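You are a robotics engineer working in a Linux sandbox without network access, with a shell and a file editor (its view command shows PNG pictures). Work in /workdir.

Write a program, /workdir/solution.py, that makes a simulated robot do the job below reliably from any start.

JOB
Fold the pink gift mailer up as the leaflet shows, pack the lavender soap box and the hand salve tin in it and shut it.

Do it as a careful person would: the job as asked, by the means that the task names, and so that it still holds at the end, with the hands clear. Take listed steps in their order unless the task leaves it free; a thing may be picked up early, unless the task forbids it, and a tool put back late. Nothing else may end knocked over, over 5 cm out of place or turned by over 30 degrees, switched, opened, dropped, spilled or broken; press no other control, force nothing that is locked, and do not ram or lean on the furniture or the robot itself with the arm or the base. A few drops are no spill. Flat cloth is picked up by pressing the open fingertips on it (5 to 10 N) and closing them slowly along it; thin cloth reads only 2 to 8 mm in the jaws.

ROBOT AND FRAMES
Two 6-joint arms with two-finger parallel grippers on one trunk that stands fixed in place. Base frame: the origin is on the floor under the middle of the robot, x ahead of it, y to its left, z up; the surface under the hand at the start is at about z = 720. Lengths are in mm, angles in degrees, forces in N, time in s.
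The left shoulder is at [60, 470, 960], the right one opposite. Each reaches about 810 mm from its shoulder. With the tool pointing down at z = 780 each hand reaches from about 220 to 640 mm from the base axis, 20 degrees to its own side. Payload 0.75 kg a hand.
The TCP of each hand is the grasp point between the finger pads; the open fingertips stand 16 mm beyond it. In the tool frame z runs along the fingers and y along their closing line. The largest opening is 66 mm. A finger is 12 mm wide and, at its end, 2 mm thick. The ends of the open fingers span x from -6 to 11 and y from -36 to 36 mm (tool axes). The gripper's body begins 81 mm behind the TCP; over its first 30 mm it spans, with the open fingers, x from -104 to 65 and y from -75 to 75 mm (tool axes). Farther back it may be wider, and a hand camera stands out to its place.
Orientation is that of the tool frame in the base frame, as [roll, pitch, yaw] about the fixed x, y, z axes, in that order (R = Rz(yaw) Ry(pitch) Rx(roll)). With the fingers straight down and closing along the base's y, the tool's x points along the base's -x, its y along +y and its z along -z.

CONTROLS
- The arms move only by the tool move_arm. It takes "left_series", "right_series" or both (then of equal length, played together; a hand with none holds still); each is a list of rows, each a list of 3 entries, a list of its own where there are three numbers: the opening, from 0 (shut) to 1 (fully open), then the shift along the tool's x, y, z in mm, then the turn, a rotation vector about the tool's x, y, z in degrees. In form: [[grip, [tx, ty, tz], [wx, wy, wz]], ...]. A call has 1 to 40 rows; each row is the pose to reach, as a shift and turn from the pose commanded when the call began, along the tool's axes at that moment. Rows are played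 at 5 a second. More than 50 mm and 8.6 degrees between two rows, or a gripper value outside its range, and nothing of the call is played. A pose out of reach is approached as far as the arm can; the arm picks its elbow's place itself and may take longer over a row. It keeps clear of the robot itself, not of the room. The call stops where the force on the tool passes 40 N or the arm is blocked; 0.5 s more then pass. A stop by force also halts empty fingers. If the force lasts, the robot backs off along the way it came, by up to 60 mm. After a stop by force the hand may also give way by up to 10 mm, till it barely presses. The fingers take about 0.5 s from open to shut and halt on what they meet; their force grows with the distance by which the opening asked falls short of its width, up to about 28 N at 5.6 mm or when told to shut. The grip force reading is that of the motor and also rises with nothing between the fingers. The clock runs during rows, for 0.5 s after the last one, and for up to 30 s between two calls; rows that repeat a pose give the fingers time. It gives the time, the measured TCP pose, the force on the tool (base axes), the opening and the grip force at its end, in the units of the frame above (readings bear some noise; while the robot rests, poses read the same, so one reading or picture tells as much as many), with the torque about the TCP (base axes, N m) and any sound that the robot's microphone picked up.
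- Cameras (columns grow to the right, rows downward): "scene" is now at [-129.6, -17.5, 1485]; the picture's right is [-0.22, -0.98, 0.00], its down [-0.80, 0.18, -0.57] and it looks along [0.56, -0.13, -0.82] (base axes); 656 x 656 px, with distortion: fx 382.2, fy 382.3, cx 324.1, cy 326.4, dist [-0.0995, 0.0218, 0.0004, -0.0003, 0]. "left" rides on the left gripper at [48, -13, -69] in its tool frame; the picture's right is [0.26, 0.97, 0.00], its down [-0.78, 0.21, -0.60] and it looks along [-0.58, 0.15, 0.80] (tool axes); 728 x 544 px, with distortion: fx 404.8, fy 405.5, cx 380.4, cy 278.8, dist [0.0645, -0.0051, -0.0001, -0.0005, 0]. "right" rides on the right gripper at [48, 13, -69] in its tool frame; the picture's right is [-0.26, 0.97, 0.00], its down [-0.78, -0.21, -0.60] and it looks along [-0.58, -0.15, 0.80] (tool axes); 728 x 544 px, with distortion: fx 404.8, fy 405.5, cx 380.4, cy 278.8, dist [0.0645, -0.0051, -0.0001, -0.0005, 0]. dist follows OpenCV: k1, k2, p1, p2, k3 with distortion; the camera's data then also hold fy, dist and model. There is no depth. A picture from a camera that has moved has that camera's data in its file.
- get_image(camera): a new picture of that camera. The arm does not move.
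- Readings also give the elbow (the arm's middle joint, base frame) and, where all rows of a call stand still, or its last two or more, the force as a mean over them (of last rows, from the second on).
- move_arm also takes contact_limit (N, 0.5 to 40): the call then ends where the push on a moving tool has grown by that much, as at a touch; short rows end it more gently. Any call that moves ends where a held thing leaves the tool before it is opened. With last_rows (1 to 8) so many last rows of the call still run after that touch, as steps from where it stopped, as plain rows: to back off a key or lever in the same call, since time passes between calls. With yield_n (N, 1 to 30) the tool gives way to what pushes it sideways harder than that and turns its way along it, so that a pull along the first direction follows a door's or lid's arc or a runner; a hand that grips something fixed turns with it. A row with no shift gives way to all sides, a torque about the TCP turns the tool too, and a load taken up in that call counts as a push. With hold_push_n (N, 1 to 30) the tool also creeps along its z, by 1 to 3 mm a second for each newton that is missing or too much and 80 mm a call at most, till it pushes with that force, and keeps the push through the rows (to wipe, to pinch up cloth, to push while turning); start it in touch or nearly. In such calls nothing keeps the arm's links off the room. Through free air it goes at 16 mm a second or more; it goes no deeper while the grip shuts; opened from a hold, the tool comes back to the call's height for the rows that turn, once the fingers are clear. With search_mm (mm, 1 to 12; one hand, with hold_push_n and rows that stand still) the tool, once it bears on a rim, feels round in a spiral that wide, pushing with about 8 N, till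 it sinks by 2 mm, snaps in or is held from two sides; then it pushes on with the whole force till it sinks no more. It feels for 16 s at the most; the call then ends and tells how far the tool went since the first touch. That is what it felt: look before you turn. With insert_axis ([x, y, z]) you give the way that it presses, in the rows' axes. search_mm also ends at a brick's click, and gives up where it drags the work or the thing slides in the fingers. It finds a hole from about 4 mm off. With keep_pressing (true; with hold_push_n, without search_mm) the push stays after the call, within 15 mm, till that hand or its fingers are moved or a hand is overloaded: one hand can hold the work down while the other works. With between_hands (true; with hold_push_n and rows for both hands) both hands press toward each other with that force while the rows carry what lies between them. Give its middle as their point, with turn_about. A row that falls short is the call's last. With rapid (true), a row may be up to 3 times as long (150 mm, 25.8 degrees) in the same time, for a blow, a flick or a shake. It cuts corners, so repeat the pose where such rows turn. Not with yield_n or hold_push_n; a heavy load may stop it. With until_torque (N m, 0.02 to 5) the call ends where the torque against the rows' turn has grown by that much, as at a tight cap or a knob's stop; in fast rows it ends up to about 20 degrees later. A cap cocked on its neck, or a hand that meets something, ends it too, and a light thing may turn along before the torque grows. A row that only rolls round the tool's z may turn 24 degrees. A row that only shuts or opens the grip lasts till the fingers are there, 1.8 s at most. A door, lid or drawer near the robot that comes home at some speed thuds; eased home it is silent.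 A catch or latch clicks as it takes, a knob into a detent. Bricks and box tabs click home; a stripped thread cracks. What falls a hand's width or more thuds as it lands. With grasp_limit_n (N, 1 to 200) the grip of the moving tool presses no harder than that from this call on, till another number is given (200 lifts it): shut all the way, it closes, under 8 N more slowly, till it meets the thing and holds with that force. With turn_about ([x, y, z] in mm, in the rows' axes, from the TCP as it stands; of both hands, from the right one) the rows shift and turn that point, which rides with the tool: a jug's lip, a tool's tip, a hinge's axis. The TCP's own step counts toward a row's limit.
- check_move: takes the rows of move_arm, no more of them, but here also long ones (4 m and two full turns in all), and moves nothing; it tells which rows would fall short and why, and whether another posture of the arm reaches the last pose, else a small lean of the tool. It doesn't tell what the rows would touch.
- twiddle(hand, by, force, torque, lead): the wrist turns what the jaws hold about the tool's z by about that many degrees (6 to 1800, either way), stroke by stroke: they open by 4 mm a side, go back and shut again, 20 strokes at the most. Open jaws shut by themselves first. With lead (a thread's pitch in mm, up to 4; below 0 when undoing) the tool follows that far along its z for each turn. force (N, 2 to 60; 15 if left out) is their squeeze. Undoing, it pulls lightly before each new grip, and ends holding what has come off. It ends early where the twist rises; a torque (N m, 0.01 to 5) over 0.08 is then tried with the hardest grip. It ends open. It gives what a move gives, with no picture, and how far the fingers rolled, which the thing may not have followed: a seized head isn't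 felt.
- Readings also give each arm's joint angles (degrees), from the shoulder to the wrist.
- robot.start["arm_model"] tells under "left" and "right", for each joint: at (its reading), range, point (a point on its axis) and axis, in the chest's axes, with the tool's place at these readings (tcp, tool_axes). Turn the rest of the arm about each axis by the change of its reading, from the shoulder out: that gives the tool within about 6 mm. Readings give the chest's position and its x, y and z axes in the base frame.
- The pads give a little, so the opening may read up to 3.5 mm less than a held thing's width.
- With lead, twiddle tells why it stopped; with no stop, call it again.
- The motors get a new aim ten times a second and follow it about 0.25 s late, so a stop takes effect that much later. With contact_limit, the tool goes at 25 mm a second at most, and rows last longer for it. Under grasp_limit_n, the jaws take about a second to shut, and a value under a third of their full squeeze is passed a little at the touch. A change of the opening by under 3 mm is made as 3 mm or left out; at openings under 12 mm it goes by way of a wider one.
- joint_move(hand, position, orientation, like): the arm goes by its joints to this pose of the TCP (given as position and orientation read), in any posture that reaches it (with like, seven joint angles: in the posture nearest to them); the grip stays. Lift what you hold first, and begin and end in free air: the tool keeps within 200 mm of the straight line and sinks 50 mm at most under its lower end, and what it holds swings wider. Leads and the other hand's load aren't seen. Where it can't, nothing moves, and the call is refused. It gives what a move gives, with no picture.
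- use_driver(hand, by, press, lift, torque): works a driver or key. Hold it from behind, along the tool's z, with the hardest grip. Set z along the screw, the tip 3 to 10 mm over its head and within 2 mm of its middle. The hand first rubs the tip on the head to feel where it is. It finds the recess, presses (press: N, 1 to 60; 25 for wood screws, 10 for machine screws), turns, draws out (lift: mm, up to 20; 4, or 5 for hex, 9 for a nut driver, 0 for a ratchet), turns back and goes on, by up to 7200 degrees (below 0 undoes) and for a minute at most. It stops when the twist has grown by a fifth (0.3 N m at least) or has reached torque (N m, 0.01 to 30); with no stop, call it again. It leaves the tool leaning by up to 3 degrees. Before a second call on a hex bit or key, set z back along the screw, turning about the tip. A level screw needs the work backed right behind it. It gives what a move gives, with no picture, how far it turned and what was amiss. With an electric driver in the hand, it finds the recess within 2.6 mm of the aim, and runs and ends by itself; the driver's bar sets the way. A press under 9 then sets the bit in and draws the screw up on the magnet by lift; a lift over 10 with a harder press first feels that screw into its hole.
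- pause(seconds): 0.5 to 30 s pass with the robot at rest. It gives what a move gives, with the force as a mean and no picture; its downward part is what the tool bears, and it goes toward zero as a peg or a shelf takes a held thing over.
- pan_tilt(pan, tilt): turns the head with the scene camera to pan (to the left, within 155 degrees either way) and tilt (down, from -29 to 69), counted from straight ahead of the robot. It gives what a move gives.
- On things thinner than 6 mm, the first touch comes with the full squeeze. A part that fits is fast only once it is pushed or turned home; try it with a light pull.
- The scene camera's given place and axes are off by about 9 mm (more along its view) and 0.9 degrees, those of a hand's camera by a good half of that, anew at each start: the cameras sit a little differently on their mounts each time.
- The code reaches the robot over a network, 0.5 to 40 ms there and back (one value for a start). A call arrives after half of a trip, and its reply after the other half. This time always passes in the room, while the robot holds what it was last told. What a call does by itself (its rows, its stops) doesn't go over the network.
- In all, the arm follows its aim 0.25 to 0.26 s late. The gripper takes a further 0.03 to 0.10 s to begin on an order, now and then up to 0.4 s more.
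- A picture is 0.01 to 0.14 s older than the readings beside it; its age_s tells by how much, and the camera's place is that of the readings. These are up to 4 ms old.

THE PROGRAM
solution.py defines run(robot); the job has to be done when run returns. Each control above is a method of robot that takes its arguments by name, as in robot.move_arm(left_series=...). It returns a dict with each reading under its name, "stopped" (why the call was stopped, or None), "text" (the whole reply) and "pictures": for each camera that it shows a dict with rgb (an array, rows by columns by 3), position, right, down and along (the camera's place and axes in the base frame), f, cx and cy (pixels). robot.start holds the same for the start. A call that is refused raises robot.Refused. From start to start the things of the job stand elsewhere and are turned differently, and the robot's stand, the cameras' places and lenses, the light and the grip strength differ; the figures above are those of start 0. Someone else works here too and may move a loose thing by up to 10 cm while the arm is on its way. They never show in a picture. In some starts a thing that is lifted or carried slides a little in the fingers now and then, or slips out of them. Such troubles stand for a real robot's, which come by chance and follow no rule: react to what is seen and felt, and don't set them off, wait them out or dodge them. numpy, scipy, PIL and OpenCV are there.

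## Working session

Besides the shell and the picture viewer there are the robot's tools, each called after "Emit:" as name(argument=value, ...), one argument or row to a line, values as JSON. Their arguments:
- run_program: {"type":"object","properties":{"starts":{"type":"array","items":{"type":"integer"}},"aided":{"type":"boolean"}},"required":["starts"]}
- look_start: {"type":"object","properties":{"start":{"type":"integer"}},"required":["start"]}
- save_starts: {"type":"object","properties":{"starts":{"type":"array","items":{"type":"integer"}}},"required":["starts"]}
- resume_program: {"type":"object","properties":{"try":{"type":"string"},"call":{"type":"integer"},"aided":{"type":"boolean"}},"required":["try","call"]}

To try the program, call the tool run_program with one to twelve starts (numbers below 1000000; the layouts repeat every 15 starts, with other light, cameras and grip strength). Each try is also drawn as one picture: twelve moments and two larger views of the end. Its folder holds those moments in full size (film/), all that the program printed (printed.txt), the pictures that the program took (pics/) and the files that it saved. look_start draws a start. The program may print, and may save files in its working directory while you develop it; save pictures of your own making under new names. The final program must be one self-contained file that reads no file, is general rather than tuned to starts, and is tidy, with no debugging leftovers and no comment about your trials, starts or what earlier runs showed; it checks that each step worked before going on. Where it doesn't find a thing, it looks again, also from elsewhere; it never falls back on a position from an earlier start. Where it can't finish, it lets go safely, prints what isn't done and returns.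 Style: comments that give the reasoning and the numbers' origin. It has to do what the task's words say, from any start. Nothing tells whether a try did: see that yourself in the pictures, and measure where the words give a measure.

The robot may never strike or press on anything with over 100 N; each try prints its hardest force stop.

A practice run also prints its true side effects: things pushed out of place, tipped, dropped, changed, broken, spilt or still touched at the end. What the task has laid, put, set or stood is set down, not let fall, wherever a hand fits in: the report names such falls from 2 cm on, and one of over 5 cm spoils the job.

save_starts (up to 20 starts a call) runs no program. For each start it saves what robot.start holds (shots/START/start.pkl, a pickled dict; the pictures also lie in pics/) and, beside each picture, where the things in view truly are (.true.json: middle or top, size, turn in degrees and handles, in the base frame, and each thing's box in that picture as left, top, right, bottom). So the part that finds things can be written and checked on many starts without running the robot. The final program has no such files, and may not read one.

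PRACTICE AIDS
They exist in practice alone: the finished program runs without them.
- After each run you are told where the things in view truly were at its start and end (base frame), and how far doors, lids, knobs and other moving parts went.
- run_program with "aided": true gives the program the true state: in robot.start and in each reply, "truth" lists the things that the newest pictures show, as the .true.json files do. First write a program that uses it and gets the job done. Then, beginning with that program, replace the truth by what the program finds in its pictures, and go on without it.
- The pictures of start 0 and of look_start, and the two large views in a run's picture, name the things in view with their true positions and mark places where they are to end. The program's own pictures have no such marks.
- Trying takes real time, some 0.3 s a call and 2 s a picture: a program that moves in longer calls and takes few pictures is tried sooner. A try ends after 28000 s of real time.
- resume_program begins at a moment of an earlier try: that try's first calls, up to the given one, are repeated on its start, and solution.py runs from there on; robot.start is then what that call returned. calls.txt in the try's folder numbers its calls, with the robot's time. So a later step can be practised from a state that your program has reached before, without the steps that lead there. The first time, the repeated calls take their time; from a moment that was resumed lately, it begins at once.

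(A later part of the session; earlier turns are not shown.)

```bash
cd /workdir; ls runs | tail -20; wc -l src/*.py; for s in 314 315 254 311; do echo "== $s"; wc -l runs/126_start$s/log.txt; done; cat runs/126_start314/log.txt | cut -c1-220 | head -150
```

```text
116_start302
117_start304
118_start302
119_start302
120_start302
121_start302
122_start308
122_start309
122_start310
122_start311
122_start312
122_start313
122_start314
122_start315
122_start316
122_start317
126_start254
126_start311
126_start314
126_start315
   59 src/a_geom.py
  322 src/b_arm.py
  393 src/c_vision.py
   57 src/d_calib.py
   97 src/e_job.py
  514 src/f_fold.py
  282 src/g_pack.py
   45 src/h_run.py
 1769 total
== 314
146 runs/126_start314/log.txt
== 315
147 runs/126_start315/log.txt
== 254
145 runs/126_start254/log.txt
== 311
159 runs/126_start311/log.txt
calibrated 12 12 [0.1 0.3 0.2 0.1 0.2 0.4 0.6 0.1 0.1 0.2 0.2 0.3] [ 0.1 -0.9  0.8 -1.   0.4 -1.6 -0.5  1.8  0.3  0.2  0.2  0.1  4.7  5.1  0.5 -0.   0. ] [-0.3  0.4 -0.9  2.8  0.8  1.9  0.5 -1.8 -0.8  0.2  0.1 -0.4 -2.5 
[44] DONE finding the mailer: | off [0. 0.] 0.0
MARK cal call 44 t 60.3
   see [ 342.7   -6.4 -116.8] 0.99 {'back': 0, 'right back ear': 1} err [ 0.1  0.1 -0. ]
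   see [306.1  16.8 -91.8] 1.00 {'back': 0} err [-0.1 -0.5 -0.3]
   see [297.8  17.4 -90.6] 0.99 {'back': -1} err [ 0.4 -0.8 -0. ]
   see [297.9  16.9 -90.7] 0.98 {'back': 0} err [ 0.4 -0.4 -0.2]
   nip heel -0.0 slant -0.0
[67] nipped: | off [-0.6 0.3] 0.3 | r miss [ 1 -1 -0] F [-2 2 10] w 65 f+/back:-0 f-/right back ear:-0 f-/table:1
[68] tilted: rbe=38 | off [-0.6 0.3] 0.3 | r miss [ 0 -0 -1] F [ 9 -3 17] w 62 f+/back:-0 f-/right back ear:-1
   see [298.4  16.3 -90.6] 0.97 {'back': 0, 'right back ear': 17} err [-0. -1. -0.]
   see [356.3   9.  -94.6] 0.94 {'back': 0} err [-0.2 -0.2 -0.3]
MARK moved call 78 t 144.7
   see [356.8   8.3 -94.6] 0.92 {'back': 0} err [-0.   0.1 -0.1]
[86] under: rbe=26 | off [-0.1 0. ] 0.0 | r miss [-6 -3 2] F [ 0 1 -2] w 33 f-/right back ear:-1
[88] pinched: B=10 rbe=47 | off [-0.3 0.2] 1.2 | r miss [-0 2 -1] F [-5 5 -1] w 4 f+/right back ear:-0 f-/right back ear:-1 | l miss [ 1 -0 0] F [ 3 2 11] w 0
[93] rolled: F=2 B=140 rbe=-47 lbe=-6 | off [ 3.8 -6.1] 4.1 | r miss [2 7 2] F [ 2 1 -1] w 2 f+/right back ear:-0 f-/right back ear:-1
[94] pressed: B=142 rbe=-45 lbe=-11 lO=-1 | off [ 3.9 -5.9] 4.4 | r miss [3 7 1] F [ 0 1 12] w 2 f+/right back ear:0 f-/right back ear:-1
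   see [351.    4.7 -90.6] 0.87 {'back': 83} err [ 0.5 -0.5 -0.1]
[102] DONE the back wall: B=83 rbe=-3 lbe=-1 lO=-0 | off [-0.5 -0.5] 0.1
MARK back call 102 t 209.5
   see [350.4   4.7 -90.5] 0.84 {'back': 82, 'front': 4} err [-0.1 -0.6 -0. ]
   see [405.   14.1 -90. ] 0.87 {'back': 80} err [-1.5 -0.1  0.1]
   see [405.   14.1 -90. ] 0.84 {'back': 80} err [-1.5  0.2  0. ]
   nip heel -0.0 slant -0.2
[120] nipped: B=81 | off [0.3 1.5] -0.0 | r miss [2 1 0] F [-1 0 12] w 66 f+/floor:0 f-/front:-1 f-/table:1
[121] tilted: F=36 | off [0.3 1.5] 0.0 | r miss [ 2 1 -0] F [ 5 -9 15] w 64 f+/floor:-0 f-/front:-1
[126] 48: F=33 lO=-1 lT=8 | off [-0.9 3.5] 0.6 tilt 7 z 742.0 | r miss [-3 -7 -0] F [-1 -3 -5] w 66 | l miss [-0 2 -0] F [ 3 0 16] w 66
[129] pressed: F=149 rfe=-29 lfe=-29 lO=-0 lT=0 | off [0.5 4.3] 0.9 | r miss [1 1 0] F [-0 -0 15] w 31 f-/front:-0
   see [408.1  13.2 -89.2] 0.86 {'back': 80, 'front': 83} err [-1.   0.3 -0.1]
[133] DONE the front wall: F=88 rfe=-13 lfe=-13 | off [0.3 1. ] 0.1
MARK front call 133 t 291.3
   see [408.1  13.2 -89.2] 0.87 {'back': 80} err [-1.   0.3 -0.1]
   see [408.8  12.7 -89.5] 0.83 {'back': 80} err [-0.6  0.5 -0.1]
[140] right back ear: B=76 rbe=156 | off [0.4 0.6] 0.1 | r miss [ 2 1 -1] F [ 3 -3 2] w 0 f+/right back ear:0 f-/right back ear:1
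   see [409.1  11.9 -89.2] 0.84 {'back': 75} err [-0.3 -0.3  0.1]
[144] right front ear: F=82 rfe=164 rbe=79 | off [-0.3 0.3] -0.1 | r miss [-2 -6 -1] F [0 2 0] w 0 f+/right front ear:1 f-/right front ear:0
   see [408.6  12.4 -89.2] 0.71 {'back': 75, 'right back ear': 78, 'front': 77, 'right front ear': 85} err [-0.9 -0.1  0.1]
[148] DONE the right ears: rfe=84 | off [-0.1 0.9] -0.1
MARK rears call 148 t 318.9
   see [408.7  12.2 -89.2] 0.70 {'back': 75} err [-0.7 -0.4  0.2]
   see [409.1  12.7 -89.2] 0.71 {'back': 75} err [-0.7 -0.2 -0.1]
[155] left back ear: lbe=159 | off [-0.3 0.5] 0.0 | l miss [-1 1 0] F [-2 -3 2] w 0 f-/left back ear:0
   see [409.4  13.4 -89.5] 0.71 {'back': 75} err [-0.4  0.5 -0.4]
[159] left front ear: lfe=168 lbe=81 | off [0.2 0.2] 0.3 | l miss [ 3 -5 1] F [-1 1 1] w 0 f+/left front ear:1
   see [409.   13.7 -89.5] 0.77 {'back': 75, 'left back ear': 80, 'front': 83, 'left front ear': 85} err [-0.4  0.1 -0.1]
[163] DONE the left ears: lfe=86 | off [0.1 0.4] 0.1
MARK lears call 163 t 354.9
   see [408.9  13.6 -89.5] 0.76 {'back': 75, 'right outer': 1, 'right top': -1, 'right inner': -1} err [-0.6  0.1 -0.1]
   see [409.   13.6 -89.5] 0.76 {'back': 75} err [-0.5  0.3 -0.1]
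   nip heel -0.2 slant 0.1
[176] nipped: | off [0.3 0.5] 0.1 | r miss [ 1 -0 0] F [ 0 1 12] w 66 f-/right outer:-0 f-/right top:-0 f+/right inner:-2 f+/table:1
[177] tilted: rfe=85 rbe=80 rT=14 rI=20 | off [0.3 0.5] 0.1 | r miss [ 0 -0 -0] F [ 9 -3 18] w 64 f-/right back ear:-6 f-/right front ear:-7 f-/right outer:-0 f-/right top:-0 f+/right inner:-2
   see [407.9  13.6 -89.2] 0.74 {'back': 74} err [-0.5 -0.4  0.2]
[190] under: rfe=83 rbe=79 rT=8 rI=15 | off [-2. 0.6] 0.4 | r miss [2 1 0] F [ 4 2 -1] w 0 f+/right inner:-2
[192] bent: rfe=90 rbe=96 rO=90 rT=62 rI=21 | off [-2. 0.6] 0.4 | r miss [-3 -3 -1] F [1 2 9] w 32 f-/right outer:0 f+/right inner:-1
[193] astride: rI=18 | off [-2. 0.6] 0.4 | r miss [-3 -3 -2] F [ 2 -3 4] w 31 f-/right outer:0 f+/right inner:-1
[197] ear held: F=92 lfe=90 rT=60 rI=16 | off [-2.2 0.8] 0.3 | l miss [-2 -2 0] F [-4 -4 10] w 3 f-/left front ear:-1
[201] ear held: F=91 B=87 rbe=90 lfe=86 lbe=73 rT=58 | off [-1.6 2.6] -0.2 | l miss [-5 5 0] F [-3 1 10] w 2 f-/left back ear:-2
   see [409.4  14.8 -89.3] 0.80 {'back': 86} err [-1.1 -0.4  0.1]
[203] ridge: rO=88 rT=98 rI=22 | off [-0.4 1.1] -0.1 | r miss [-1 -3 -7] F [ 3 -1 18] w 32 f-/right outer:1 f+/right top:-0 f+/right inner:-1
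[204] curl 22: rO=90 rI=58 | off [-0.7 1.1] -0.1 | r miss [-0 4 3] F [ 2 -1 3] w 27 f-/right outer:0 f+/right inner:0
MARK curlright call 204 t 461.7
[206] squeezed: lfe=87 rT=71 rI=109 lO=2 | off [ 2.2 -2.6] -1.0 tilt 2 z 724.0 | r miss [ 1 -1 1] F [-2 1 -3] w 8 f-/right outer:-1 f-/right top:-0 f+/right inner:0
   MSG 208 heard: click, click
[208] slid 2 ff 7.1: lfe=86 rT=81 rI=100 lO=1 | off [ 2.2 -3.9] -1.3 | r miss [ 2 -2 -3] F [ 3 -2 11] w 9 f-/right outer:-0 f+/right inner:-0
[211] seated: rT=85 rI=94 | off [ 2.5 -3.9] -1.3 | r miss [ 1 0 -1] F [-2 3 12] w 0 f+/right outer:1 f-/right outer:0 f+/right top:0 f-/right top:-1 f+/right inner:0 f-/right inner:-1
   see [402.5  10.6 -89.9] 0.83 {'back': 87, 'right outer': 89, 'right top': 91, 'right inner': 90} err [-1.  -0.3  0. ]
[217] DONE the right wall: | off [-0.3 1. ] -0.0
MARK right call 217 t 490.4
   see [402.3  10.6 -89.9] 0.84 {'back': 86, 'left outer': 2, 'left top': 0, 'left inner': 0} err [-1.2 -0.3  0. ]
   see [402.2   8.9 -90.1] 0.75 {'back': 87} err [-1.3 -0.2 -0.1]
   see [403.5  13.2 -90. ] 0.80 {'back': 86} err [-1.  -0.1  0.2]
[225] left back ear: lfe=92 lbe=123 rT=87 | off [-0.6 1. ] 0.0 | l miss [ 1 -1 -1] F [ 0 -0 1] w 0 f+/left front ear:-1
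   see [403.1  14.1 -90.2] 0.87 {'back': 87} err [-1.4  0.3 -0.2]
   nip heel 1.8 slant 0.1
[237] nipped: lfe=86 lbe=81 lI=1 | off [-0.2 1.4] 0.1 | l miss [-2 -1 -0] F [-0 0 13] w 66 f-/left inner:-1
[238] tilted: lT=14 lI=20 | off [-0.2 1.4] 0.1 | l miss [-1 -1 -0] F [-10 -4 18] w 65 f+/left back ear:-4 f+/left front ear:-4 f+/left outer:1 f+/left top:1 f-/left inner:-0
   see [403.7  13.9 -90.1] 0.85 {'back': 87} err [-0.9 -0.3  0.1]
[247] under: lT=9 lI=17 | off [1.1 1. ] 0.3 | l miss [-1 2 2] F [-4 1 -1] w 0 f-/left inner:-2
[249] bent: lfe=90 lbe=89 lO=88 lT=89 lI=21 | off [1. 1.8] 0.1 | l miss [-0 -3 -5] F [-2 3 6] w 31
[250] astride: lT=91 lI=19 | off [1. 1.8] 0.1 | l miss [-0 -3 -6] F [-1 -1 1] w 31
   see [405.1  11.7 -90. ] 0.78 {'back': 87} err [-0.4 -0.2 -0. ]
[254] ridge: rI=93 lT=98 lI=23 | off [-0.2 0.4] 0.0 | l miss [-0 -3 -6] F [-7 -3 22] w 33 f+/left outer:1 f-/left top:1 f-/left inner:1
[255] curl 22: B=88 lO=90 lI=60 | off [4.6 3.5] 0.4 | l miss [ 2 -0 2] F [-1 -1 3] w 27 f-/left inner:-1
MARK curlleft call 255 t 587.0
[257] squeezed: lT=74 lI=106 | off [0.3 3.5] 0.4 tilt 0 z 728.0 | l miss [-2 -0 1] F [ 3 2 -3] w 8 f-/left back ear:0 f-/left front ear:1 f-/left top:-1 f-/left inner:-3
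   MSG 259 heard: click, click
[259] slid 2 ff 7.5: B=89 lT=81 lI=99 | off [-1.4 1.4] 0.7 | l miss [-4 -2 -3] F [-3 -4 10] w 9 f-/left back ear:1 f-/left top:-0 f-/left inner:-2
[262] seated: lT=87 lI=93 | off [-0.7 2.4] 0.7 | l miss [ 0 -1 1] F [ 2 2 15] w 0 f+/left outer:1 f+/left top:0 f-/left top:1 f+/left inner:1 f-/left inner:1
   see [405.9  12.8 -89.4] 0.86 {'back': 88, 'left outer': 88, 'left top': 92, 'left inner': 90} err [-0.8 -0.4 -0.3]
[267] DONE the left wall: | off [-0.4 0.8] 0.3
MARK left call 267 t 613.8
   see [405.8  13.  -89.4] 0.85 {'back': 88} err [-1.  -0.3 -0.3]
   see [405.9  13.7 -89.8] 0.81 {'back': 88} err [-1.5  0.5 -0.4]
   see [388.3 -17.7 -90.5] 0.89 {'back': 88} err [-0.3 -0.5 -0. ]
   lavender soap box at u 364.2 v -70.4 skew 1.00
   lavender soap box shift 1.4 [ 314.8 -380.   723. ] 94
[280] at: | off [-0.6 0.4] 0.1 | r miss [ 1 -0 -1] F [-1 1 1] w 66
[281] gripped: | off [-0.6 0.4] 0.1 | r miss [ 2 -1 -2] F [-1 1 1] w 50
[282] over: | off [-0.6 0.1] -0.2 | r miss [ 2 -2 -3] F [ 4 -2 0] w 50
[284] down: | off [-0.7 1.1] -0.1 | r miss [ 0 -0 -1] F [ 5 -3 4] w 50 f+/front:1 f-/front:0 f+/left top:1 f+/left inner:1
   see [388.8 -17.4 -90.6] 0.88 {'back': 88} err [-0.6 -0.4 -0.1]
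   lavender soap box at u -26.7 v 8.4 skew 0.00
[292] DONE packing the soap: | off [-0.4 0.6] 0.1
MARK soap call 292 t 655.3
   see [388.7 -17.2 -90.5] 0.89 {'back': 88} err [-0.7 -0.2 -0.1]
   hand salve tin at u 361.0 v 23.7 skew 0.00
   hand salve tin shift 1.1 [ 408.7 -379.3  723. ] 98
[299] at: | off [-0.1 0.8] -0.1 | r miss [ 1 -2 -0] F [ 0 -2 2] w 66
[300] gripped: | off [-0.1 0.8] -0.1 | r miss [-0 -1 -0] F [ 0 -3 3] w 48
[301] over: | off [-0.2 0.7] 0.1 | r miss [ 1 -1 -0] F [ 4 -2 0] w 48
[303] down: | off [-1.8 1.8] -0.1 | r miss [-2 0 4] F [ 5 -4 8] w 48 f-/right top:-1 f-/right inner:-0
   see [390.1 -14.8 -90.3] 0.90 {'back': 88} err [-0.5 -0.1 -0.1]
   hand salve tin at u 30.6 v 9.7 skew 0.00
[311] DONE packing the tin: | off [-0.1 0.5] 0.1
MARK tin call 311 t 683.9
   see [390.2 -14.8 -90.3] 0.90 {'back': 88} err [-0.3 -0.  -0.1]
[315] pinched: lid=-1 | off [0.1 1.1] 0.2 | l miss [2 0 1] F [-2 -2 1] w 2 f+/tuck:0 f-/tuck:-1
   see [390.6 -14.7 -90.2] 0.87 {'back': 88} err [-0.7  0.2 -0.1]
[319] right wing squeezed: lid=0 tuck=1 rW=172 | off [-0. 1.8] -0.2 tilt 2 z 723.0 | r miss [ 3 -0 1] F [ 6 -6 4] w 6 f+/lid:0 f+/right wing:-3
   see [391.4 -14.8 -90.8] 0.88 {'back': 89, 'right wing': 90} err [-0.9 -0.1 -0.3]
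[323] DONE the right wing: lid=-1 rW=90 | off [-0.1 0.9] 0.3
MARK rwing call 323 t 712.7
   see [391.7 -14.9 -90.6] 0.89 {'back': 89} err [-0.7 -0.2 -0.1]
[327] pinched: | off [-0.9 -0.2] -0.0 | r miss [-1 0 -0] F [ 3 -4 1] w 2 f+/tuck:-0 f-/tuck:-0
   see [391.2 -15.  -91. ] 0.91 {'back': 90} err [-0.2 -1.2 -0.6]
[331] left wing squeezed: lid=0 lW=172 | off [-0.2 1.2] 0.8 tilt 1 z 723.0 | l miss [-2 2 0] F [-7 -7 4] w 7 f-/lid:1 f-/left wing:-3
   see [391.3 -15.4 -90.9] 0.88 {'back': 90, 'left wing': 90} err [-0.8 -0.6 -0.6]
[335] DONE the left wing: lid=-1 lW=91 | off [-0.7 0.8] 0.6
MARK lwing call 335 t 748.5
   see [391.6 -15.3 -90.8] 0.89 {'back': 90} err [-0.5 -0.5 -0.5]
   see [392.1 -15.8 -91. ] 0.85 {'back': 90} err [-0.4 -0.5 -0.3]
[342] pinched: lid=-0 | off [-0.5 0.4] 0.3 | r miss [-1 1 -1] F [ 3 -2 1] w 2 f+/tuck:0 f-/tuck:-1
[343] bent: lid=3 tuck=97 | off [0.1 1.5] 0.5 | r miss [-1 -2 1] F [ 1 -3 3] w 2 f+/tuck:-0 f-/tuck:-0
   see [392.7 -15.9 -90.7] 0.87 {'back': 90, 'tuck': 52} err [-0.8 -0.1 -0.3]
MARK flaps call 348 t 780.2
[350] lid 48: B=91 lid=46 tuck=56 | off [-0.1 0.8] 0.3 | r miss [1 1 1] F [-2 4 0] w 66 f+/lid:-0 f-/tuck:1 | l miss [-0 -1 0] F [-3 -2 15] w 66
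[351] tuck 118: lid=50 tuck=115 | off [-0. 0.8] 0.2 | r miss [-1 -1 3] F [ 1 -4 5] w 36 f-/tuck:-1
[352] in: lid=70 tuck=112 | off [-0. 0.8] 0.2 | r miss [1 2 2] F [-1 -3 7] w 52 f-/tuck:-1
[353] 78: F=90 lid=75 tuck=101 | off [-0. 0.8] 0.2 | r miss [3 4 1] F [-1 3 3] w 57 f+/lid:0
[355] press: lid=88 tuck=91 | off [-0. 0.8] 0.2 | r miss [3 5 0] F [-1 1 4] w 66 f+/lid:0
   see [393.3 -17.6 -90.5] 0.95 {'back': 89, 'tuck': 90, 'lid': 92} err [-0.3 -0.8 -0.3]
   lid 90
[363] DONE shutting the lid: lid=90 tuck=90 | off [-0.8 0.2] 0.3
MARK shut call 363 t 829.3
```

```bash
cd /workdir; cat src/f_fold.py
```

```text
# ---------------------------------------------------------------- folding the walls

# Places (x, y, yaw) of the mailer at which the wrists reach what they have to: to start the back ear,
# to roll the back wall over, for the other walls, and to pack. At yaw -90 the lid points away from the robot.
NEAR = (297.0, 18.0, -90.0)
MIDDLE = (352.0, 10.0, -95.0)
WORK = (402.0, 15.0, -90.0)
PACK = (385.0, -15.0, -90.0)
ANY_ANGLE = range(0, 101, 10)
# How a side flap's outer wall, top and inner wall rest: flat, once stood up, once rolled over, and done.
SIDE_FOLDS = [(0, 0, 0), (45, 10, 12), (51, 45, 58), (90, 90, 90)]


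def spring(angle, length):
    """Torque (N mm) of a crease of this length while it is folded to this angle; it yields from 12 degrees on."""
    return 0.0138 * length * min(angle, 12 + 0.44 * (angle - 12))


def sink(R, grip):
    """How far the lowest corner of the fingers' ends lies below their middle."""
    return 6 * abs(R[2, 0]) + (grip * OPENING / 2 + 2) * abs(R[2, 1])


class Folder(Watcher):
    """Folds the walls. A crease keeps only 0.56 of what it is folded past 12 degrees, so each is overfolded."""

    def other(self, arm):
        return self.left if arm is self.right else self.right

    def tool(self, toward_wrist, closing, camera):
        """Tool frame from directions in the mailer's frame; the camera comes on the side given."""
        m = self.mailer
        R = aim(-m.way(*toward_wrist), m.way(*closing))
        return R if R[:, 0] @ m.way(*camera) > 0 else R @ rot(180 * Z)

    def lies_at(self, place, shift, turn):
        off = self.mailer.place - place
        return np.hypot(*off[:2]) < shift and abs(off[2]) < turn

    def press(self, arm, u, v, R, grip=0.0, force=17.0, above=60, w=CARD):
        """Holds the mailer down with the fingertips at (u, v); left to itself it slides at under 1 N."""
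        spot = self.mailer.at(u, v, w + sink(R, grip))
        self.play({arm: self.reach(arm, spot + 6 * Z, R, grip, above * Z)})
        self.go(arm, (spot,), (None, None, None, -6 * Z), step=3)
        tip, A = arm.pose()
        if grip:
            # Both fingertips are to bear alike, so a slant of the line between them is taken out.
            R = rot(np.degrees(A[2, 1]) * unit(np.cross(Z, A[:, 1]))) @ R
        self.go(arm, (vec(*spot[:2], tip[2]), R, None, -force * Z), step=3)
        D(f"   press {arm.name} h {tip[2] - spot[2]:.1f} slant {66 * A[2, 1]:.1f} F {arm.force}")

    def hold_flap(self, arm):
        """Holds the mailer by the flat side wall on this hand's side; open fingers keep it from turning."""
        s = -arm.side
        self.press(arm, 153 * s, 0, self.tool((0.68 * s, 0, 0.73), (0, 1, 0), (s, 0, -1)), 1.0, 18)

    def leave_flap(self, arm):
        self.let_go(arm, (arm.goal[0] + self.mailer.way(-arm.side, 0, 1) * 90,))

    def drag(self, place):
        """Slides the mailer under the fingertips of both hands, which press on its flat side walls."""
        m = self.mailer
        spots = {arm: vec(-135 * arm.side, -8, CARD) for arm in self.arms}
        # Near the robot the hands lean forward, so that their bodies stay clear of the deck.
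        tools = {arm: attitude(arm, 25, np.interp(m.at(*spots[arm])[0], (220, 330), (30, 5)), 0) for arm in self.arms}
        for arm in self.arms:
            spots[arm][2] += sink(tools[arm], 0)
        self.play({arm: self.reach(arm, m.at(*spots[arm]) + 6 * Z, tools[arm], 0.0, vec(0, 50 * arm.side, 60))
                   for arm in self.arms})
        self.both(*[[(m.at(*spots[arm]),), (None, None, None, -10 * Z)] for arm in self.arms], step=3)
        # The fingertips slip by about a tenth of the way, and the table holds back with 3.5 N at each.
        way = 1.1 * (place - m.place)
        count = int(max(np.hypot(*way[:2]), 2.4 * abs(way[2])) / 2.5) + 1
        places = [m.moved(m.place + way * k / count) for k in range(count + 1)]
        self.play({arm: [(b.at(*spot), tools[arm], 0.0, -10 * Z + 3.5 * unit(b.at(*spot) - a.at(*spot)))
                         for a, b in zip(places, places[1:])] for arm, spot in spots.items()})
        self.both(*[[(arm.pose()[0], None, None, -10 * Z), (None, None, None, 0), (arm.pose()[0] + 10 * Z,),
                     (arm.pose()[0] + vec(0, 100 * arm.side, 70),)] for arm in self.arms])
        self.mailer = m.moved(place)

    def bring(self, place):
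        for _ in range(4):
            if self.lies_at(place, 8, 3.5):
                return
            self.drag(place)
            self.update()
        check(self.lies_at(place, 8, 3.5), "the mailer could not be slid to its place")

    def nail(self, out, lean, camera, opening=OPENING, aside=(0, 0)):
        """Tool frame that leans out over an edge, and the way from the outer fingertip to the tips' middle."""
        o = vec(*out, 0)
        R = self.tool(o * sin(lean) + Z * cos(lean) + vec(*aside, 0), o * cos(lean) - Z * sin(lean), camera)
        return R, -np.sign(R[:, 1] @ self.mailer.way(*o)) * R[:, 1] * opening / 2

    def nip(self, arm, edge, out, camera, tilt, aside=(0, 0)):
        """Starts a flat panel's crease, since no finger gets under card that lies on the table.

        One fingertip stands just behind the crease, the other squeezes the cut edge, and the hand tips back
        on the first. The edge then stays some 8 mm off the table."""
        m = self.mailer
        o = m.way(*out, 0)
        heel, slant = m.at(*edge, CARD + 6 * np.hypot(*aside)) - OPENING * o, 0.0

        def at(lean, off=0.0, up=0.0):
            R, nail = self.nail(out, lean - slant, camera, aside=aside)
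            return heel - nail + off * o + up * Z, R

        def touch(finger, *stop):
            """The height at which a fingertip is read while it bears on what lies under it."""
            arm.bearing = finger
            self.go(arm, at(*stop), (None, None, None, -6 * Z), (), step=3)
            tip, R = arm.pose()
            self.go(arm, (arm.goal[0] + 2 * Z, None, None, 0))
            return (tip + R @ finger)[2]

        self.play({arm: self.reach(arm, *at(0, 5, 8), 1.0, 50 * Z)})
        # The outer fingertip has to hang within a millimetre of the table, so both are measured by touch;
        # 11 mm out, it is clear of the tabs on a side flap's edge.
        inner = at(0)[1].T @ (heel - at(0)[0])
        on_card, on_table = touch(inner, -1, 5), touch(-inner, 5.5, 11, 3.6)
        D(f"   nip heel {on_card - heel[2]:.1f} slant {np.degrees((on_table + CARD - on_card) / OPENING):.1f}")
        heel[2], slant = on_card, np.degrees((on_table + CARD - on_card) / OPENING)
        # At 4.5 degrees the outer fingertip hangs 5.2 mm below the inner one, which so clears the card.
        self.go(arm, at(4.5, 11, 2.5), (*at(4.5, -1, 2.5), None, -1.5 * o), (), step=3)
        arm.bearing = inner
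        self.go(arm, at(2.3, -1), (None, None, None, -15 * Z - 0.5 * o), step=3)
        # 6.5 N carry the edge up by friction, and are far from buckling the card.
        self.go(arm, (None, None, 0.0), (), (), at(1.6, -1), (), (), grasp_limit_n=6.5)
        T(self, "nipped", arm)
        # The inner fingertip sticks on the card and would use up the squeeze, so the hand pushes after it with 3 N.
        self.go(arm, (*at(1, -1), None, -15 * Z - 3 * o),
                *[at(a, -1) for a in (0.3, -0.5, -2, -4, *np.arange(-8, -tilt, -6), -tilt)])
        T(self, "tilted", arm)
        held = arm.width
        self.call("pause", seconds=3)
        self.go(arm, (None, None, 1.0), (None, None, None, 0), at(-tilt, 5, 8), at(0, 7, 25), grasp_limit_n=200)
        arm.bearing = np.zeros(3)
        # With the panel between them the fingers stay over 55 mm apart.
        check(held > 55, "the fingers slid over the card's edge")

    def ear_grasp(self, wall, under=0.0, back=0.0, ear=None):
        """Pose that holds the right back ear while the back wall is folded so far.

        The ear is bent in at first, to keep the hand off the table, and out at last, for the same reason.
        At first the hand is also rolled ahead by 11 degrees, which keeps the wrist inside its range."""
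        ear = np.interp(wall, (12, 100, 155), (50, 0, -55)) if ear is None else ear
        R, t = self.mailer.folded({"back": wall, "right back ear": ear}).frame("right back ear")
        d, roll = vec(cos(30), sin(30), 0), np.interp(wall, (12, 50), (-11, 0))
        return t + R @ (vec(112, 90, CARD / 2 + under) + back * d), aim(-R @ d, R @ Z) @ rot(roll * Z)

    def start_back_ear(self):
        arm, other = self.right, self.left
        self.bring(NEAR)
        self.hold_flap(other)
        self.update()
        self.nip(arm, (144.9, 86), (1, 0), (0, -1, 0), 30, (0, -0.12))
        self.go(arm, (arm.goal[0] + vec(0, -60, 60),))
        self.leave_flap(other)
        check(self.update({"right back ear": ANY_ANGLE})["right back ear"] > 9, "the back ear still lies flat")

    def take_low_ear(self):
        """Gets hold of the right back ear; the long lid makes the flat back wall too heavy to start by its edge."""
        arm, other = self.right, self.left
        self.bring(MIDDLE)
        mark(self, "moved")
        self.press(other, -20, 40, self.tool((-0.6, -0.1, 0.8), (0, 1, 0), (-1, 0, -1)))
        self.update()
        m, R = self.mailer, self.ear_grasp(12)[1]
        # With the fingers half open, the lower one runs along the table and under the ear's edge.
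        low = m.at(112, 90, 3.5) + np.sign(R[2, 1]) * R[:, 1] * OPENING / 4
        d = m.way(cos(15), sin(15), 0)
        start = low + 45 * d
        self.bend_wrist(arm, -1)
        self.play({arm: self.reach(arm, start + 5 * Z, R, 0.5, vec(0, -30, 100))})
        self.go(arm, (start,), (start - 15 * d, None, None, -2 * d), (start - 22 * d + 4 * Z,), step=4)
        T(self, "under", arm, expect={"right back ear": 20})
        self.go(arm, (low + 5 * Z, None, None, 0), step=6)
        self.go(arm, (self.ear_grasp(4, 8)[0], None, 0.3), (*self.ear_grasp(12), 0.0), (), step=4)
        T(self, "pinched", arm, other, expect={"right back ear": 50, "back": 12})
        self.let_go(other, (other.goal[0] + m.way(-0.5, 0, 1) * 40,))
        self.hold_flap(other)
        return 12

    def take_raised_ear(self):
        """Gets hold of the right back ear where the back wall is already part of the way up."""
        arm = self.right
        self.bring(MIDDLE)
        self.hold_flap(self.left)
        folds = self.update({"back": ANY_ANGLE, "right back ear": ANY_ANGLE})
        wall, ear = folds["back"], folds["right back ear"]
        tip, R = self.ear_grasp(wall, 0, 60, ear)
        self.bend_wrist(arm, -1)
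        self.play({arm: self.reach(arm, tip, R, 0.6, vec(-30, -60, 100))})
        self.go(arm, self.ear_grasp(wall, ear=ear), (None, None, 0.0), ())
        return wall

    def raise_back(self):
        arm, other = self.right, self.left
        folds = self.update({"back": ANY_ANGLE, "right back ear": ANY_ANGLE})
        wall, ear = folds["back"], folds["right back ear"]
        if wall > 74:
            return
        if wall < 15 and ear < 9:
            self.start_back_ear()
        wall = self.take_low_ear() if wall < 15 and ear < 40 else self.take_raised_ear()
        check(arm.width > 1, "the fingers missed the back ear")
        self.go(arm, *[self.ear_grasp(a) for a in (*np.arange(wall + 8, 145, 10), 150)], step=8)
        T(self, "rolled", arm, expect={"back": 150, "right back ear": -48})
        # The ears' roots bear on the floor from 136 degrees on. Pressed on to 143, the wall comes to rest at 84.
        self.go(arm, (None, None, None, -18 * Z), ())
        T(self, "pressed", arm, expect={"back": 150, "right back ear": -48})
        self.call("pause", seconds=12)
        self.go(arm, (None, None, None, 0), *[self.ear_grasp(a) for a in range(140, 99, -10)],
                self.ear_grasp(86, ear=5), step=10)
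        off_ear = self.ear_grasp(86, 0, 60, 5)
        self.go(arm, (None, None, 0.5), off_ear, (off_ear[0] + vec(0, -60, 100),))
        self.go_home(arm)
        self.leave_flap(other)
        self.expect({"back": 85, "right back ear": -5, "left back ear": -10})
        check(self.update({"back": ANY_ANGLE})["back"] > 74, "the back wall does not stand")

    def front_push(self, angle, edge_push=0.0):
        """The stop at which the outer finger's flat inside bears on the front wall, folded to this angle."""
        m = self.mailer
        o = m.way(0, -1, 0)
        lean, opening = np.interp(angle, (90, 150), (12, 25)), np.interp(angle, (60, 100), (OPENING, 32))
        R, nail = self.nail((0, -1), lean, (-1, 0, 0), opening)
        ray, normal = o * cos(angle) + Z * sin(angle), Z * cos(angle) - o * sin(angle)
        # The fingertip reaches this far past the wall's edge, so that the edge cannot slip off it.
        depth = np.interp(angle, (9, 45, 75), (7.5, 8, 15))
        along = o * sin(lean) + Z * cos(lean) if angle < 90 - lean else ray
        # The spot lies left of the thumb notch; it moves right as the wall rises, to stay in the wrist's range.
        edge = m.at(np.interp(angle, (15, 70), (-42, -32)), -59.1, CARD / 2) + 62.8 * ray - CARD / 2 * normal
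        force = spring(angle, 180) / (62.8 - depth) * normal - edge_push * ray
        return edge - depth * along + nail, R, opening / OPENING, force

    def raise_front(self):
        arm = self.right
        wall = self.update({"front": ANY_ANGLE})["front"]
        if wall > 70:
            return
        self.bring(WORK)
        self.hold_flap(self.left)
        self.update()
        m, o = self.mailer, self.mailer.way(0, -1, 0)
        if wall < 25:
            self.nip(arm, (55, -121.9), (0, -1), (-1, 0, 0), 32)
            R, nail = self.nail((0, -1), 12, (-1, 0, 0))
            foot = m.at(-42, -121.9, 1.5) + nail
            self.go(arm, (foot + 5 * o + 20 * Z, R), (foot + 5 * o + 10 * Z,))
            self.go(arm, (foot + 4 * o,), (foot - 2 * o, None, None, -3 * o), (), step=5)
            # Low down the finger lifts the edge by friction, so it pushes 2.5 N toward the crease.
            lift = [self.front_push(a, np.interp(a, (20, 45), (2.5, 0))) for a in (12, 15, 20, 25, 32, 40, 48)]
            self.go(arm, *lift, step=10)
            T(self, "48", arm, self.left, expect={"front": 48})
            wall = 48
        else:
            tip, R, grip, _ = self.front_push(wall)
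            self.play({arm: self.reach(arm, tip + 12 * o, R, grip, 60 * Z)})
        self.go(arm, *[self.front_push(a) for a in (*np.arange(wall + 8, 140, 8), 143)], step=10)
        self.go(arm, (self.front_push(152)[0], None, None, -17 * Z), ())
        self.call("pause", seconds=10)
        T(self, "pressed", arm, expect={"front": 152})
        self.go(arm, *[(*self.front_push(a)[:3], 0) for a in (145, 130, 110, 90, 72)], (m.at(-30, -68, 100),), step=15)
        self.go(arm, (m.at(120, -60, 130),), (m.at(220, -30, 130),))
        self.leave_flap(self.left)
        self.expect({"front": 85, "right front ear": -10, "left front ear": -10})
        check(self.update({"front": ANY_ANGLE})["front"] > 70, "the front wall does not stand")

    def fold_ear(self, arm, wall, to=155):
        """Sweeps an ear in with the shut fingertips, low down, where the push does not tip its wall.

        Folded to 155 degrees, it comes to rest at 80."""
        m, s, e = self.mailer, -arm.side, 1 if wall == "back" else -1
        ear = f"{arm.name} {wall} ear"

        def at(angle, r, force=1.0):
            # As it follows the ear round, the hand turns away from the wall and the lid above it.
            k = np.interp(angle, (45, 135), (0, 1))
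            b = k * (28 if e > 0 else -17)
            R = self.tool((s * cos(b), -sin(b), 1.25 - 0.25 * k), (s * sin(b), cos(b), -0.45 * k * (e > 0)), (-s, 0, 1))
            A, t = m.folded({ear: angle}).frame(ear)
            n = A[:, 2]
            tip = t + A @ vec(s * (89.75 + r), e * 77, 0) - n * (6 * abs(n @ R[:, 0]) + 2 * abs(n @ R[:, 1]))
            return vec(*tip[:2], TABLE + 14), R, 0.0, force * spring(angle, 58) / r * n

        out = m.way(s, 0, 0)
        start, R = at(0, 47)[:2]
        start = start + m.way(0, e, 0) * 32
        self.play({arm: self.reach(arm, start + 25 * out + 15 * Z, R, 0.0, 25 * Z)})
        sweep = [at(a, np.interp(a, (0, 45, 90, 155), (47, 43, 35, 42))) for a in (*range(0, to, 15), to)]
        self.go(arm, (start,), *sweep, step=12)
        T(self, ear, arm, expect={ear: to})
        back = [at(a, r, 0) for a, r in ((135, 43), (115, 45), (95, 47), (75, 48)) if a < to - 10]
        self.go(arm, *back, (back[-1][0] + 20 * out,), (back[-1][0] + 55 * out + 20 * Z,), step=15)
        self.expect({ear: 82})

    def fold_ears(self, arm):
        walls = {f"{arm.name} {wall} ear": wall for wall in ("back", "front")}
        folds = self.update()
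        self.bring(WORK)
        self.hold_flap(self.other(arm))
        for ear, wall in walls.items():
            if folds[ear] < 55:
                self.update()
                self.fold_ear(arm, wall)
        self.leave_flap(self.other(arm))
        self.go(arm, (arm.goal[0] + self.mailer.way(-arm.side, 0, 1) * 60,))
        # A front ear is so small in the picture that its wall's angle has to be found along with it.
        pairs = [(wall, ear) for ear in (85, -8) for wall in (82, 76, 88)]
        folds = self.update({f"{arm.name} back ear": (85, -8), f"front, {arm.name} front ear": pairs})
        check(all(folds[ear] > 45 for ear in walls), f"the {arm.name} ears are not folded in")
        # A folded ear is seen edge on, so the picture tells its angle only roughly.
        self.expect(dict.fromkeys(walls, 82))

    def hold_wall(self, arm, place):
        """Takes hold of a finished side wall and draws the mailer to a place by it."""
        s = -arm.side
        R = self.tool((0, -sin(32), cos(32)), (1, 0, 0), (0, -1, 0))
        self.play({arm: self.reach(arm, self.mailer.at(89.8 * s, 0, 38), R, 24 / OPENING, 55 * Z)})
        self.go(arm, (None, None, 0.0), (), ())
        # Outer wall, ear and inner wall together read 8 mm.
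        check(5 < arm.width < 12, f"the fingers missed the {arm.name} wall")
        self.update()
        m, to = self.mailer, self.mailer.moved(place)
        turn = to.R @ m.R.T
        self.go(arm, (to.at(0, 0) + turn @ (arm.goal[0] - m.at(0, 0)), turn @ arm.goal[1]), (None, None, None, -5 * Z),
                step=10, turn=3)
        self.mailer = to

    def hold_left_ear(self, wall):
        """Pinches a folded ear and presses it down, which stands its wall upright."""
        arm, m = self.left, self.mailer
        # The back ear is held swung out by 20 degrees, which keeps this hand 60 mm away from the other one.
        v, swung, lean, grip = (32, 20, 48, 0.5) if wall == "back" else (-30, 0, 15, 0.7)
        toward_wrist = -sin(lean) * sin(swung), -sin(lean) * cos(swung), cos(lean)
        R = self.tool(toward_wrist, (cos(swung), -sin(swung), 0), (0, -1, 0))
        u = -90.5 - 0.42 * swung
        self.play({arm: self.reach(arm, m.at(u, v, 48), R, grip, 55 * Z)})
        self.go(arm, (None, None, 0.0), (), (), grasp_limit_n=6)
        self.go(arm, (m.at(u, 0.7 * v, 39), None, None, -6 * Z), (), step=4)
        T(self, "ear held", arm)
        check(arm.width > 1, f"the fingers missed the left {wall} ear")

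    def unhand(self, arm, *stops):
        self.go(arm, (None, None, None, 0), (None, None, 0.45), (arm.goal[0] + 70 * Z,), *stops, grasp_limit_n=200)

    def side_stop(self, arm, u, w, lean, opening=0.0, force=(0, 0)):
        """The stop with the inner fingertip at (u, w), leaning outward; force is outward and upward."""
        s, m = -arm.side, self.mailer
        closing = vec(s * cos(lean), 0, -sin(lean))
        # Over the box the hand leans to the front as well. That keeps its body 20 mm off the lid, and keeps it
        # from pointing along the forearm, where the wrist would whirl round. The fingers stay 6 mm off the front wall.
        front = np.interp(lean, (0, 22, 38, 56), (34, 38, 36, 26)) * np.interp(u, (105, 170), (1, 0))
        up = vec(s * sin(lean), 0, cos(lean))
        R = self.tool(up * cos(front) - Y * sin(front), closing, (0, -1, 0))
        tip = m.at(*vec(s * u, 0.32 * front, w) + closing * opening / 2 + up * 6 * sin(front))
        return tip, R, opening / OPENING, m.R @ vec(s * force[0], 0, force[1])

    def curl(self, arm, angle, r, lean):
        """The stop that holds the inner wall at this angle off the outer one, r mm from their crease.

        The outer finger stays at the outer wall, so the hand's squeeze does the folding and the box stays put."""
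        u, w = 86.6 - r * sin(angle) - CARD / 2 * cos(angle), 66 - r * cos(angle)
        return self.side_stop(arm, u, w, lean, (95 - u) / cos(lean))

    def start_side(self, arm):
        """Takes a hold on the mailer with the other hand and, if the side flap still lies flat, starts it."""
        s, other, flat = -arm.side, self.other(arm), self.mailer.folds[arm.name + " outer"] < 20
        if arm is self.left:
            self.hold_wall(other, WORK)
            if flat:
                # The back ear stays partly as it was held, swung out; at under 78 degrees it jams the rising wall.
                # It is pushed in again, but only so far that the finger does not get behind the front ear.
                self.update()
                self.fold_ear(arm, "back", 120)
                self.go(arm, (arm.goal[0] + self.mailer.way(s, 0, 1) * 60,))
        elif flat:
            self.bring(WORK)
            self.hold_flap(other)
        if flat:
            self.update()
            self.nip(arm, (224.1 * s, -6), (s, 0), (0, 1, 0), 30)
            self.go(arm, (arm.goal[0] + self.mailer.way(s, 0, 1) * 80,))
            self.expect({f"{arm.name} inner": 9})
        if arm is self.right:
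            # Held by the far flap, the floor would lift off the table as this wall goes up.
            if flat:
                self.let_go(other, (other.goal[0] + self.mailer.way(-0.3, 0, 1) * 100, None, 0.0))
            self.press(other, -10, -14, self.tool((-0.48, -0.07, 0.87), (0, 1, 0), (1, 0, 1)), above=90)
        # Only with the wrist bent backward do the joints' ranges last for the whole roll.
        self.bend_wrist(arm, -1)
        self.play({arm: self.swing(arm, *self.side_stop(arm, 260, 150, 45)[:3])})
        self.update()

    def raise_side(self, arm):
        """Stands the side flap up and ends astride it, with its inner wall over the ears."""
        def at(*stop):
            return self.side_stop(arm, *stop)

        name, outside = arm.name, self.mailer.way(-arm.side, 0, 0.5) * 50
        outer, top = (self.mailer.folds[f"{name} {panel}"] for panel in ("outer", "top"))
        # The fingertip's way round the wall's foot: angle, distance, and the hand's opening.
        way = (20, 118, 0), (32, 113, 0), (45, 104, 0), (60, 93, 0), (75, 84, 10), (88, 81, 25)
        arc = [at(93.2 + r * cos(a), r * sin(a), 50, opening, (-1, 0.4))
               for a, r, opening in way if a > min(outer, 50) - 20]
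        if outer < 20:
            self.play({arm: self.reach(arm, *at(232, 8, 37)[:3], 40 * Z)})
            self.go(arm, at(230, 2, 37), at(220, 2, 37, 0, (-2.5, 0)), at(218, 10, 40, 0, (-2.5, 0.4)),
                    at(215, 23, 45, 0, (-2, 0.4)), step=4)
            T(self, "under", arm, expect={f"{name} inner": 20, f"{name} outer": 7})
        else:
            self.play({arm: self.reach(arm, *(arc[0] if top < 30 else at(135, 88, 68, 40))[:3], outside)})
        if top < 30:
            self.go(arm, *arc, step=10)
            # Of the two creases at the top, the one that is folded farther grows the softer and takes the rest of
            # the fold. It has to be the outer one, so the fingertip pushes 6 mm from the inner, where it has no lever.
            self.go(arm, at(90, 80, 54, 30, (-2.5, 0)), at(86, 78, 58, 30, (-3, -3)), at(83, 74, 62, 30, (-3, -7)),
                    at(81, 70, 62, 30, (-3, -10)), (), step=4)
        else:
            # Rolled over once, the flap is a hook, and the outer finger has to right it.
            self.go(arm, at(79, 80, 68, 40, (-1.5, 0)), step=5)
        T(self, "bent", arm)
        self.go(arm, at(81, 71, 62, 30, (0, -4)), step=4)
        self.expect({f"{name} outer": 89, f"{name} top": 42, f"{name} inner": 30 if top < 30 else 70})
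        T(self, "astride", arm)

    def curl_side(self, arm):
        """Folds the top down and curls the inner wall into the box, till its tabs come near the floor."""
        # With the ears out of the way the top folds right down; 20 N are enough for a stiff one.
        self.go(arm, self.side_stop(arm, 81, 70, 62, 30, (0, -6)), self.side_stop(arm, 81, 66, 62, 30, (-3, -20)), (),
                step=4)
        T(self, "ridge", arm)
        self.go(arm, self.side_stop(arm, 78, 66, 56, 31),
                *[self.curl(arm, *g) for g in ((55, 30, 36), (45, 40, 22), (32, 48, 9), (22, 50, 3))], step=5, turn=5)
        T(self, "curl 22", arm, expect={f"{arm.name} outer": 90, f"{arm.name} inner": 83, f"{arm.name} top": 75})
        mark(self, "curl" + arm.name)

    def ease_back_wall(self, angle):
        """Lets the back wall lean out by an angle; the left hand holds its ear 37 mm from it."""
        self.go(self.left, (self.left.pose()[0] + 37 * sin(angle) * Z, None, None, 0), ())
        T(self, "eased", self.left)

    def lock_side(self, arm):
        """Squeezes the inner wall against the outer one and pushes it down, so that its tabs go into their slots."""
        # The side wall's top rises while the tabs cross the floor. A back wall that is drawn in past 91 degrees
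        # would get under its end then, and keep it from coming down again.
        if arm is self.right and self.mailer.folds["back"] > 88.5:
            self.ease_back_wall(self.mailer.folds["back"] - 87.5)
        self.go(arm, *[self.curl(arm, *g) for g in ((14, 46, 0), (7, 42, 0), (0, 38, 0))], step=3)
        # Once let go, a wall whose tabs are out comes back worse creased, so the fingers stay till the tabs click.
        for k, squeeze in enumerate((7, 7, 10, 5, 7)):
            if k:
                # The fingers shut again while they rise, which lifts the tabs off the floor.
                self.go(arm, (None, None, 22 / OPENING, 0), (self.curl(arm, 0, 43, 0)[0],), grasp_limit_n=200)
            self.go(arm, (self.curl(arm, 0, 35 if k else 38, 0)[0], None, 0.0), (), ())
            T(self, "squeezed", arm, expect={f"{arm.name} outer": 90, f"{arm.name} inner": 110, f"{arm.name} top": 70})
            # Outer wall, ear and inner wall read 8 or 9 mm; more means that the tabs drag on the floor.
            if arm.width > 11:
                continue
            # With a light grip the fingers slide down the wall, and drag the inner wall along.
            self.go(arm, (), (), (), grasp_limit_n=squeeze)
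            self.go(arm, (None, None, None, -1.4 * squeeze * Z), (self.curl(arm, 0, 46, 0)[0],), (), step=4)
            T(self, f"slid {self.clicks} ff {self.reply[arm.name + '_finger_force']}", arm)
            if self.clicks:
                break
            if arm is self.right and k < 2:
                self.ease_back_wall(3)
        # Should the wall spring open again, only wide open fingers let go of it without lifting the box.
        above = arm.goal[0] + self.mailer.way(-arm.side, 0, 4) * 80
        self.go(arm, (None, None, None, 0), (None, None, 1.0), (), (above,), grasp_limit_n=200)

    def seat_side(self, arm, force):
        """Presses on the wall's top, which drives its tabs right home."""
        s, m = -arm.side, self.mailer
        # The fingers' 12 mm wide ends lie across the wall, so that they cannot slip off it.
        R = self.tool((0, -0.5, 1), (0, 1, 0), (-s, 0, 0))
        self.play({arm: self.reach(arm, m.at(88 * s, -5, 80), R, 0.0, 20 * Z)})
        self.go(arm, (m.at(88 * s, -5, 67),), (None, None, None, -force * Z), (), (), step=5)
        T(self, "seated", arm)
        self.let_go(arm, (arm.goal[0] + 50 * Z,), (arm.goal[0] + m.way(s, 0, 0.4) * 170,))
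        self.go_home(arm)

    def roll_side(self, arm):
        """Rolls a side wall over the ears till its tabs click into their slots."""
        s, other, outer = -arm.side, self.other(arm), arm.name + " outer"
        side = f"{outer}, {arm.name} top, {arm.name} inner"
        stands = self.update({side: SIDE_FOLDS})[outer] > 75
        if not stands:
            self.start_side(arm)
            self.raise_side(arm)
            self.go(other, (None, None, 0.35 * (other is self.right), 0), (other.goal[0] + 95 * Z,),
                    (self.mailer.at(-130 * s, -30, 130),))
        if arm is self.right:
            # While a wall leans out by 7 degrees or more, its ear stands too high for the side wall to go down.
            self.hold_left_ear("front")
            self.unhand(other)
            self.hold_left_ear("back")
        else:
            self.go_home(other)
        self.expect({f"{arm.name} back ear": 90, f"{arm.name} front ear": 90, "front": 88, "back": 88})
        self.update()
        self.clicks = 0
        if not stands:
            self.curl_side(arm)
            self.lock_side(arm)
        self.seat_side(arm, 15)
        # The wall stands only with its tabs in their slots, but they may be no more than half in till they click.
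        if not self.clicks and self.update({side: SIDE_FOLDS[::-1]})[outer] > 75:
            self.seat_side(arm, 21)
        if arm is self.right:
            self.unhand(other, (self.mailer.at(-250, -30, 150),))
        check(self.update({side: SIDE_FOLDS[::-1]})[outer] > 75, f"the {arm.name} wall does not stand")
        self.expect(dict.fromkeys(side.split(", "), 90))
```

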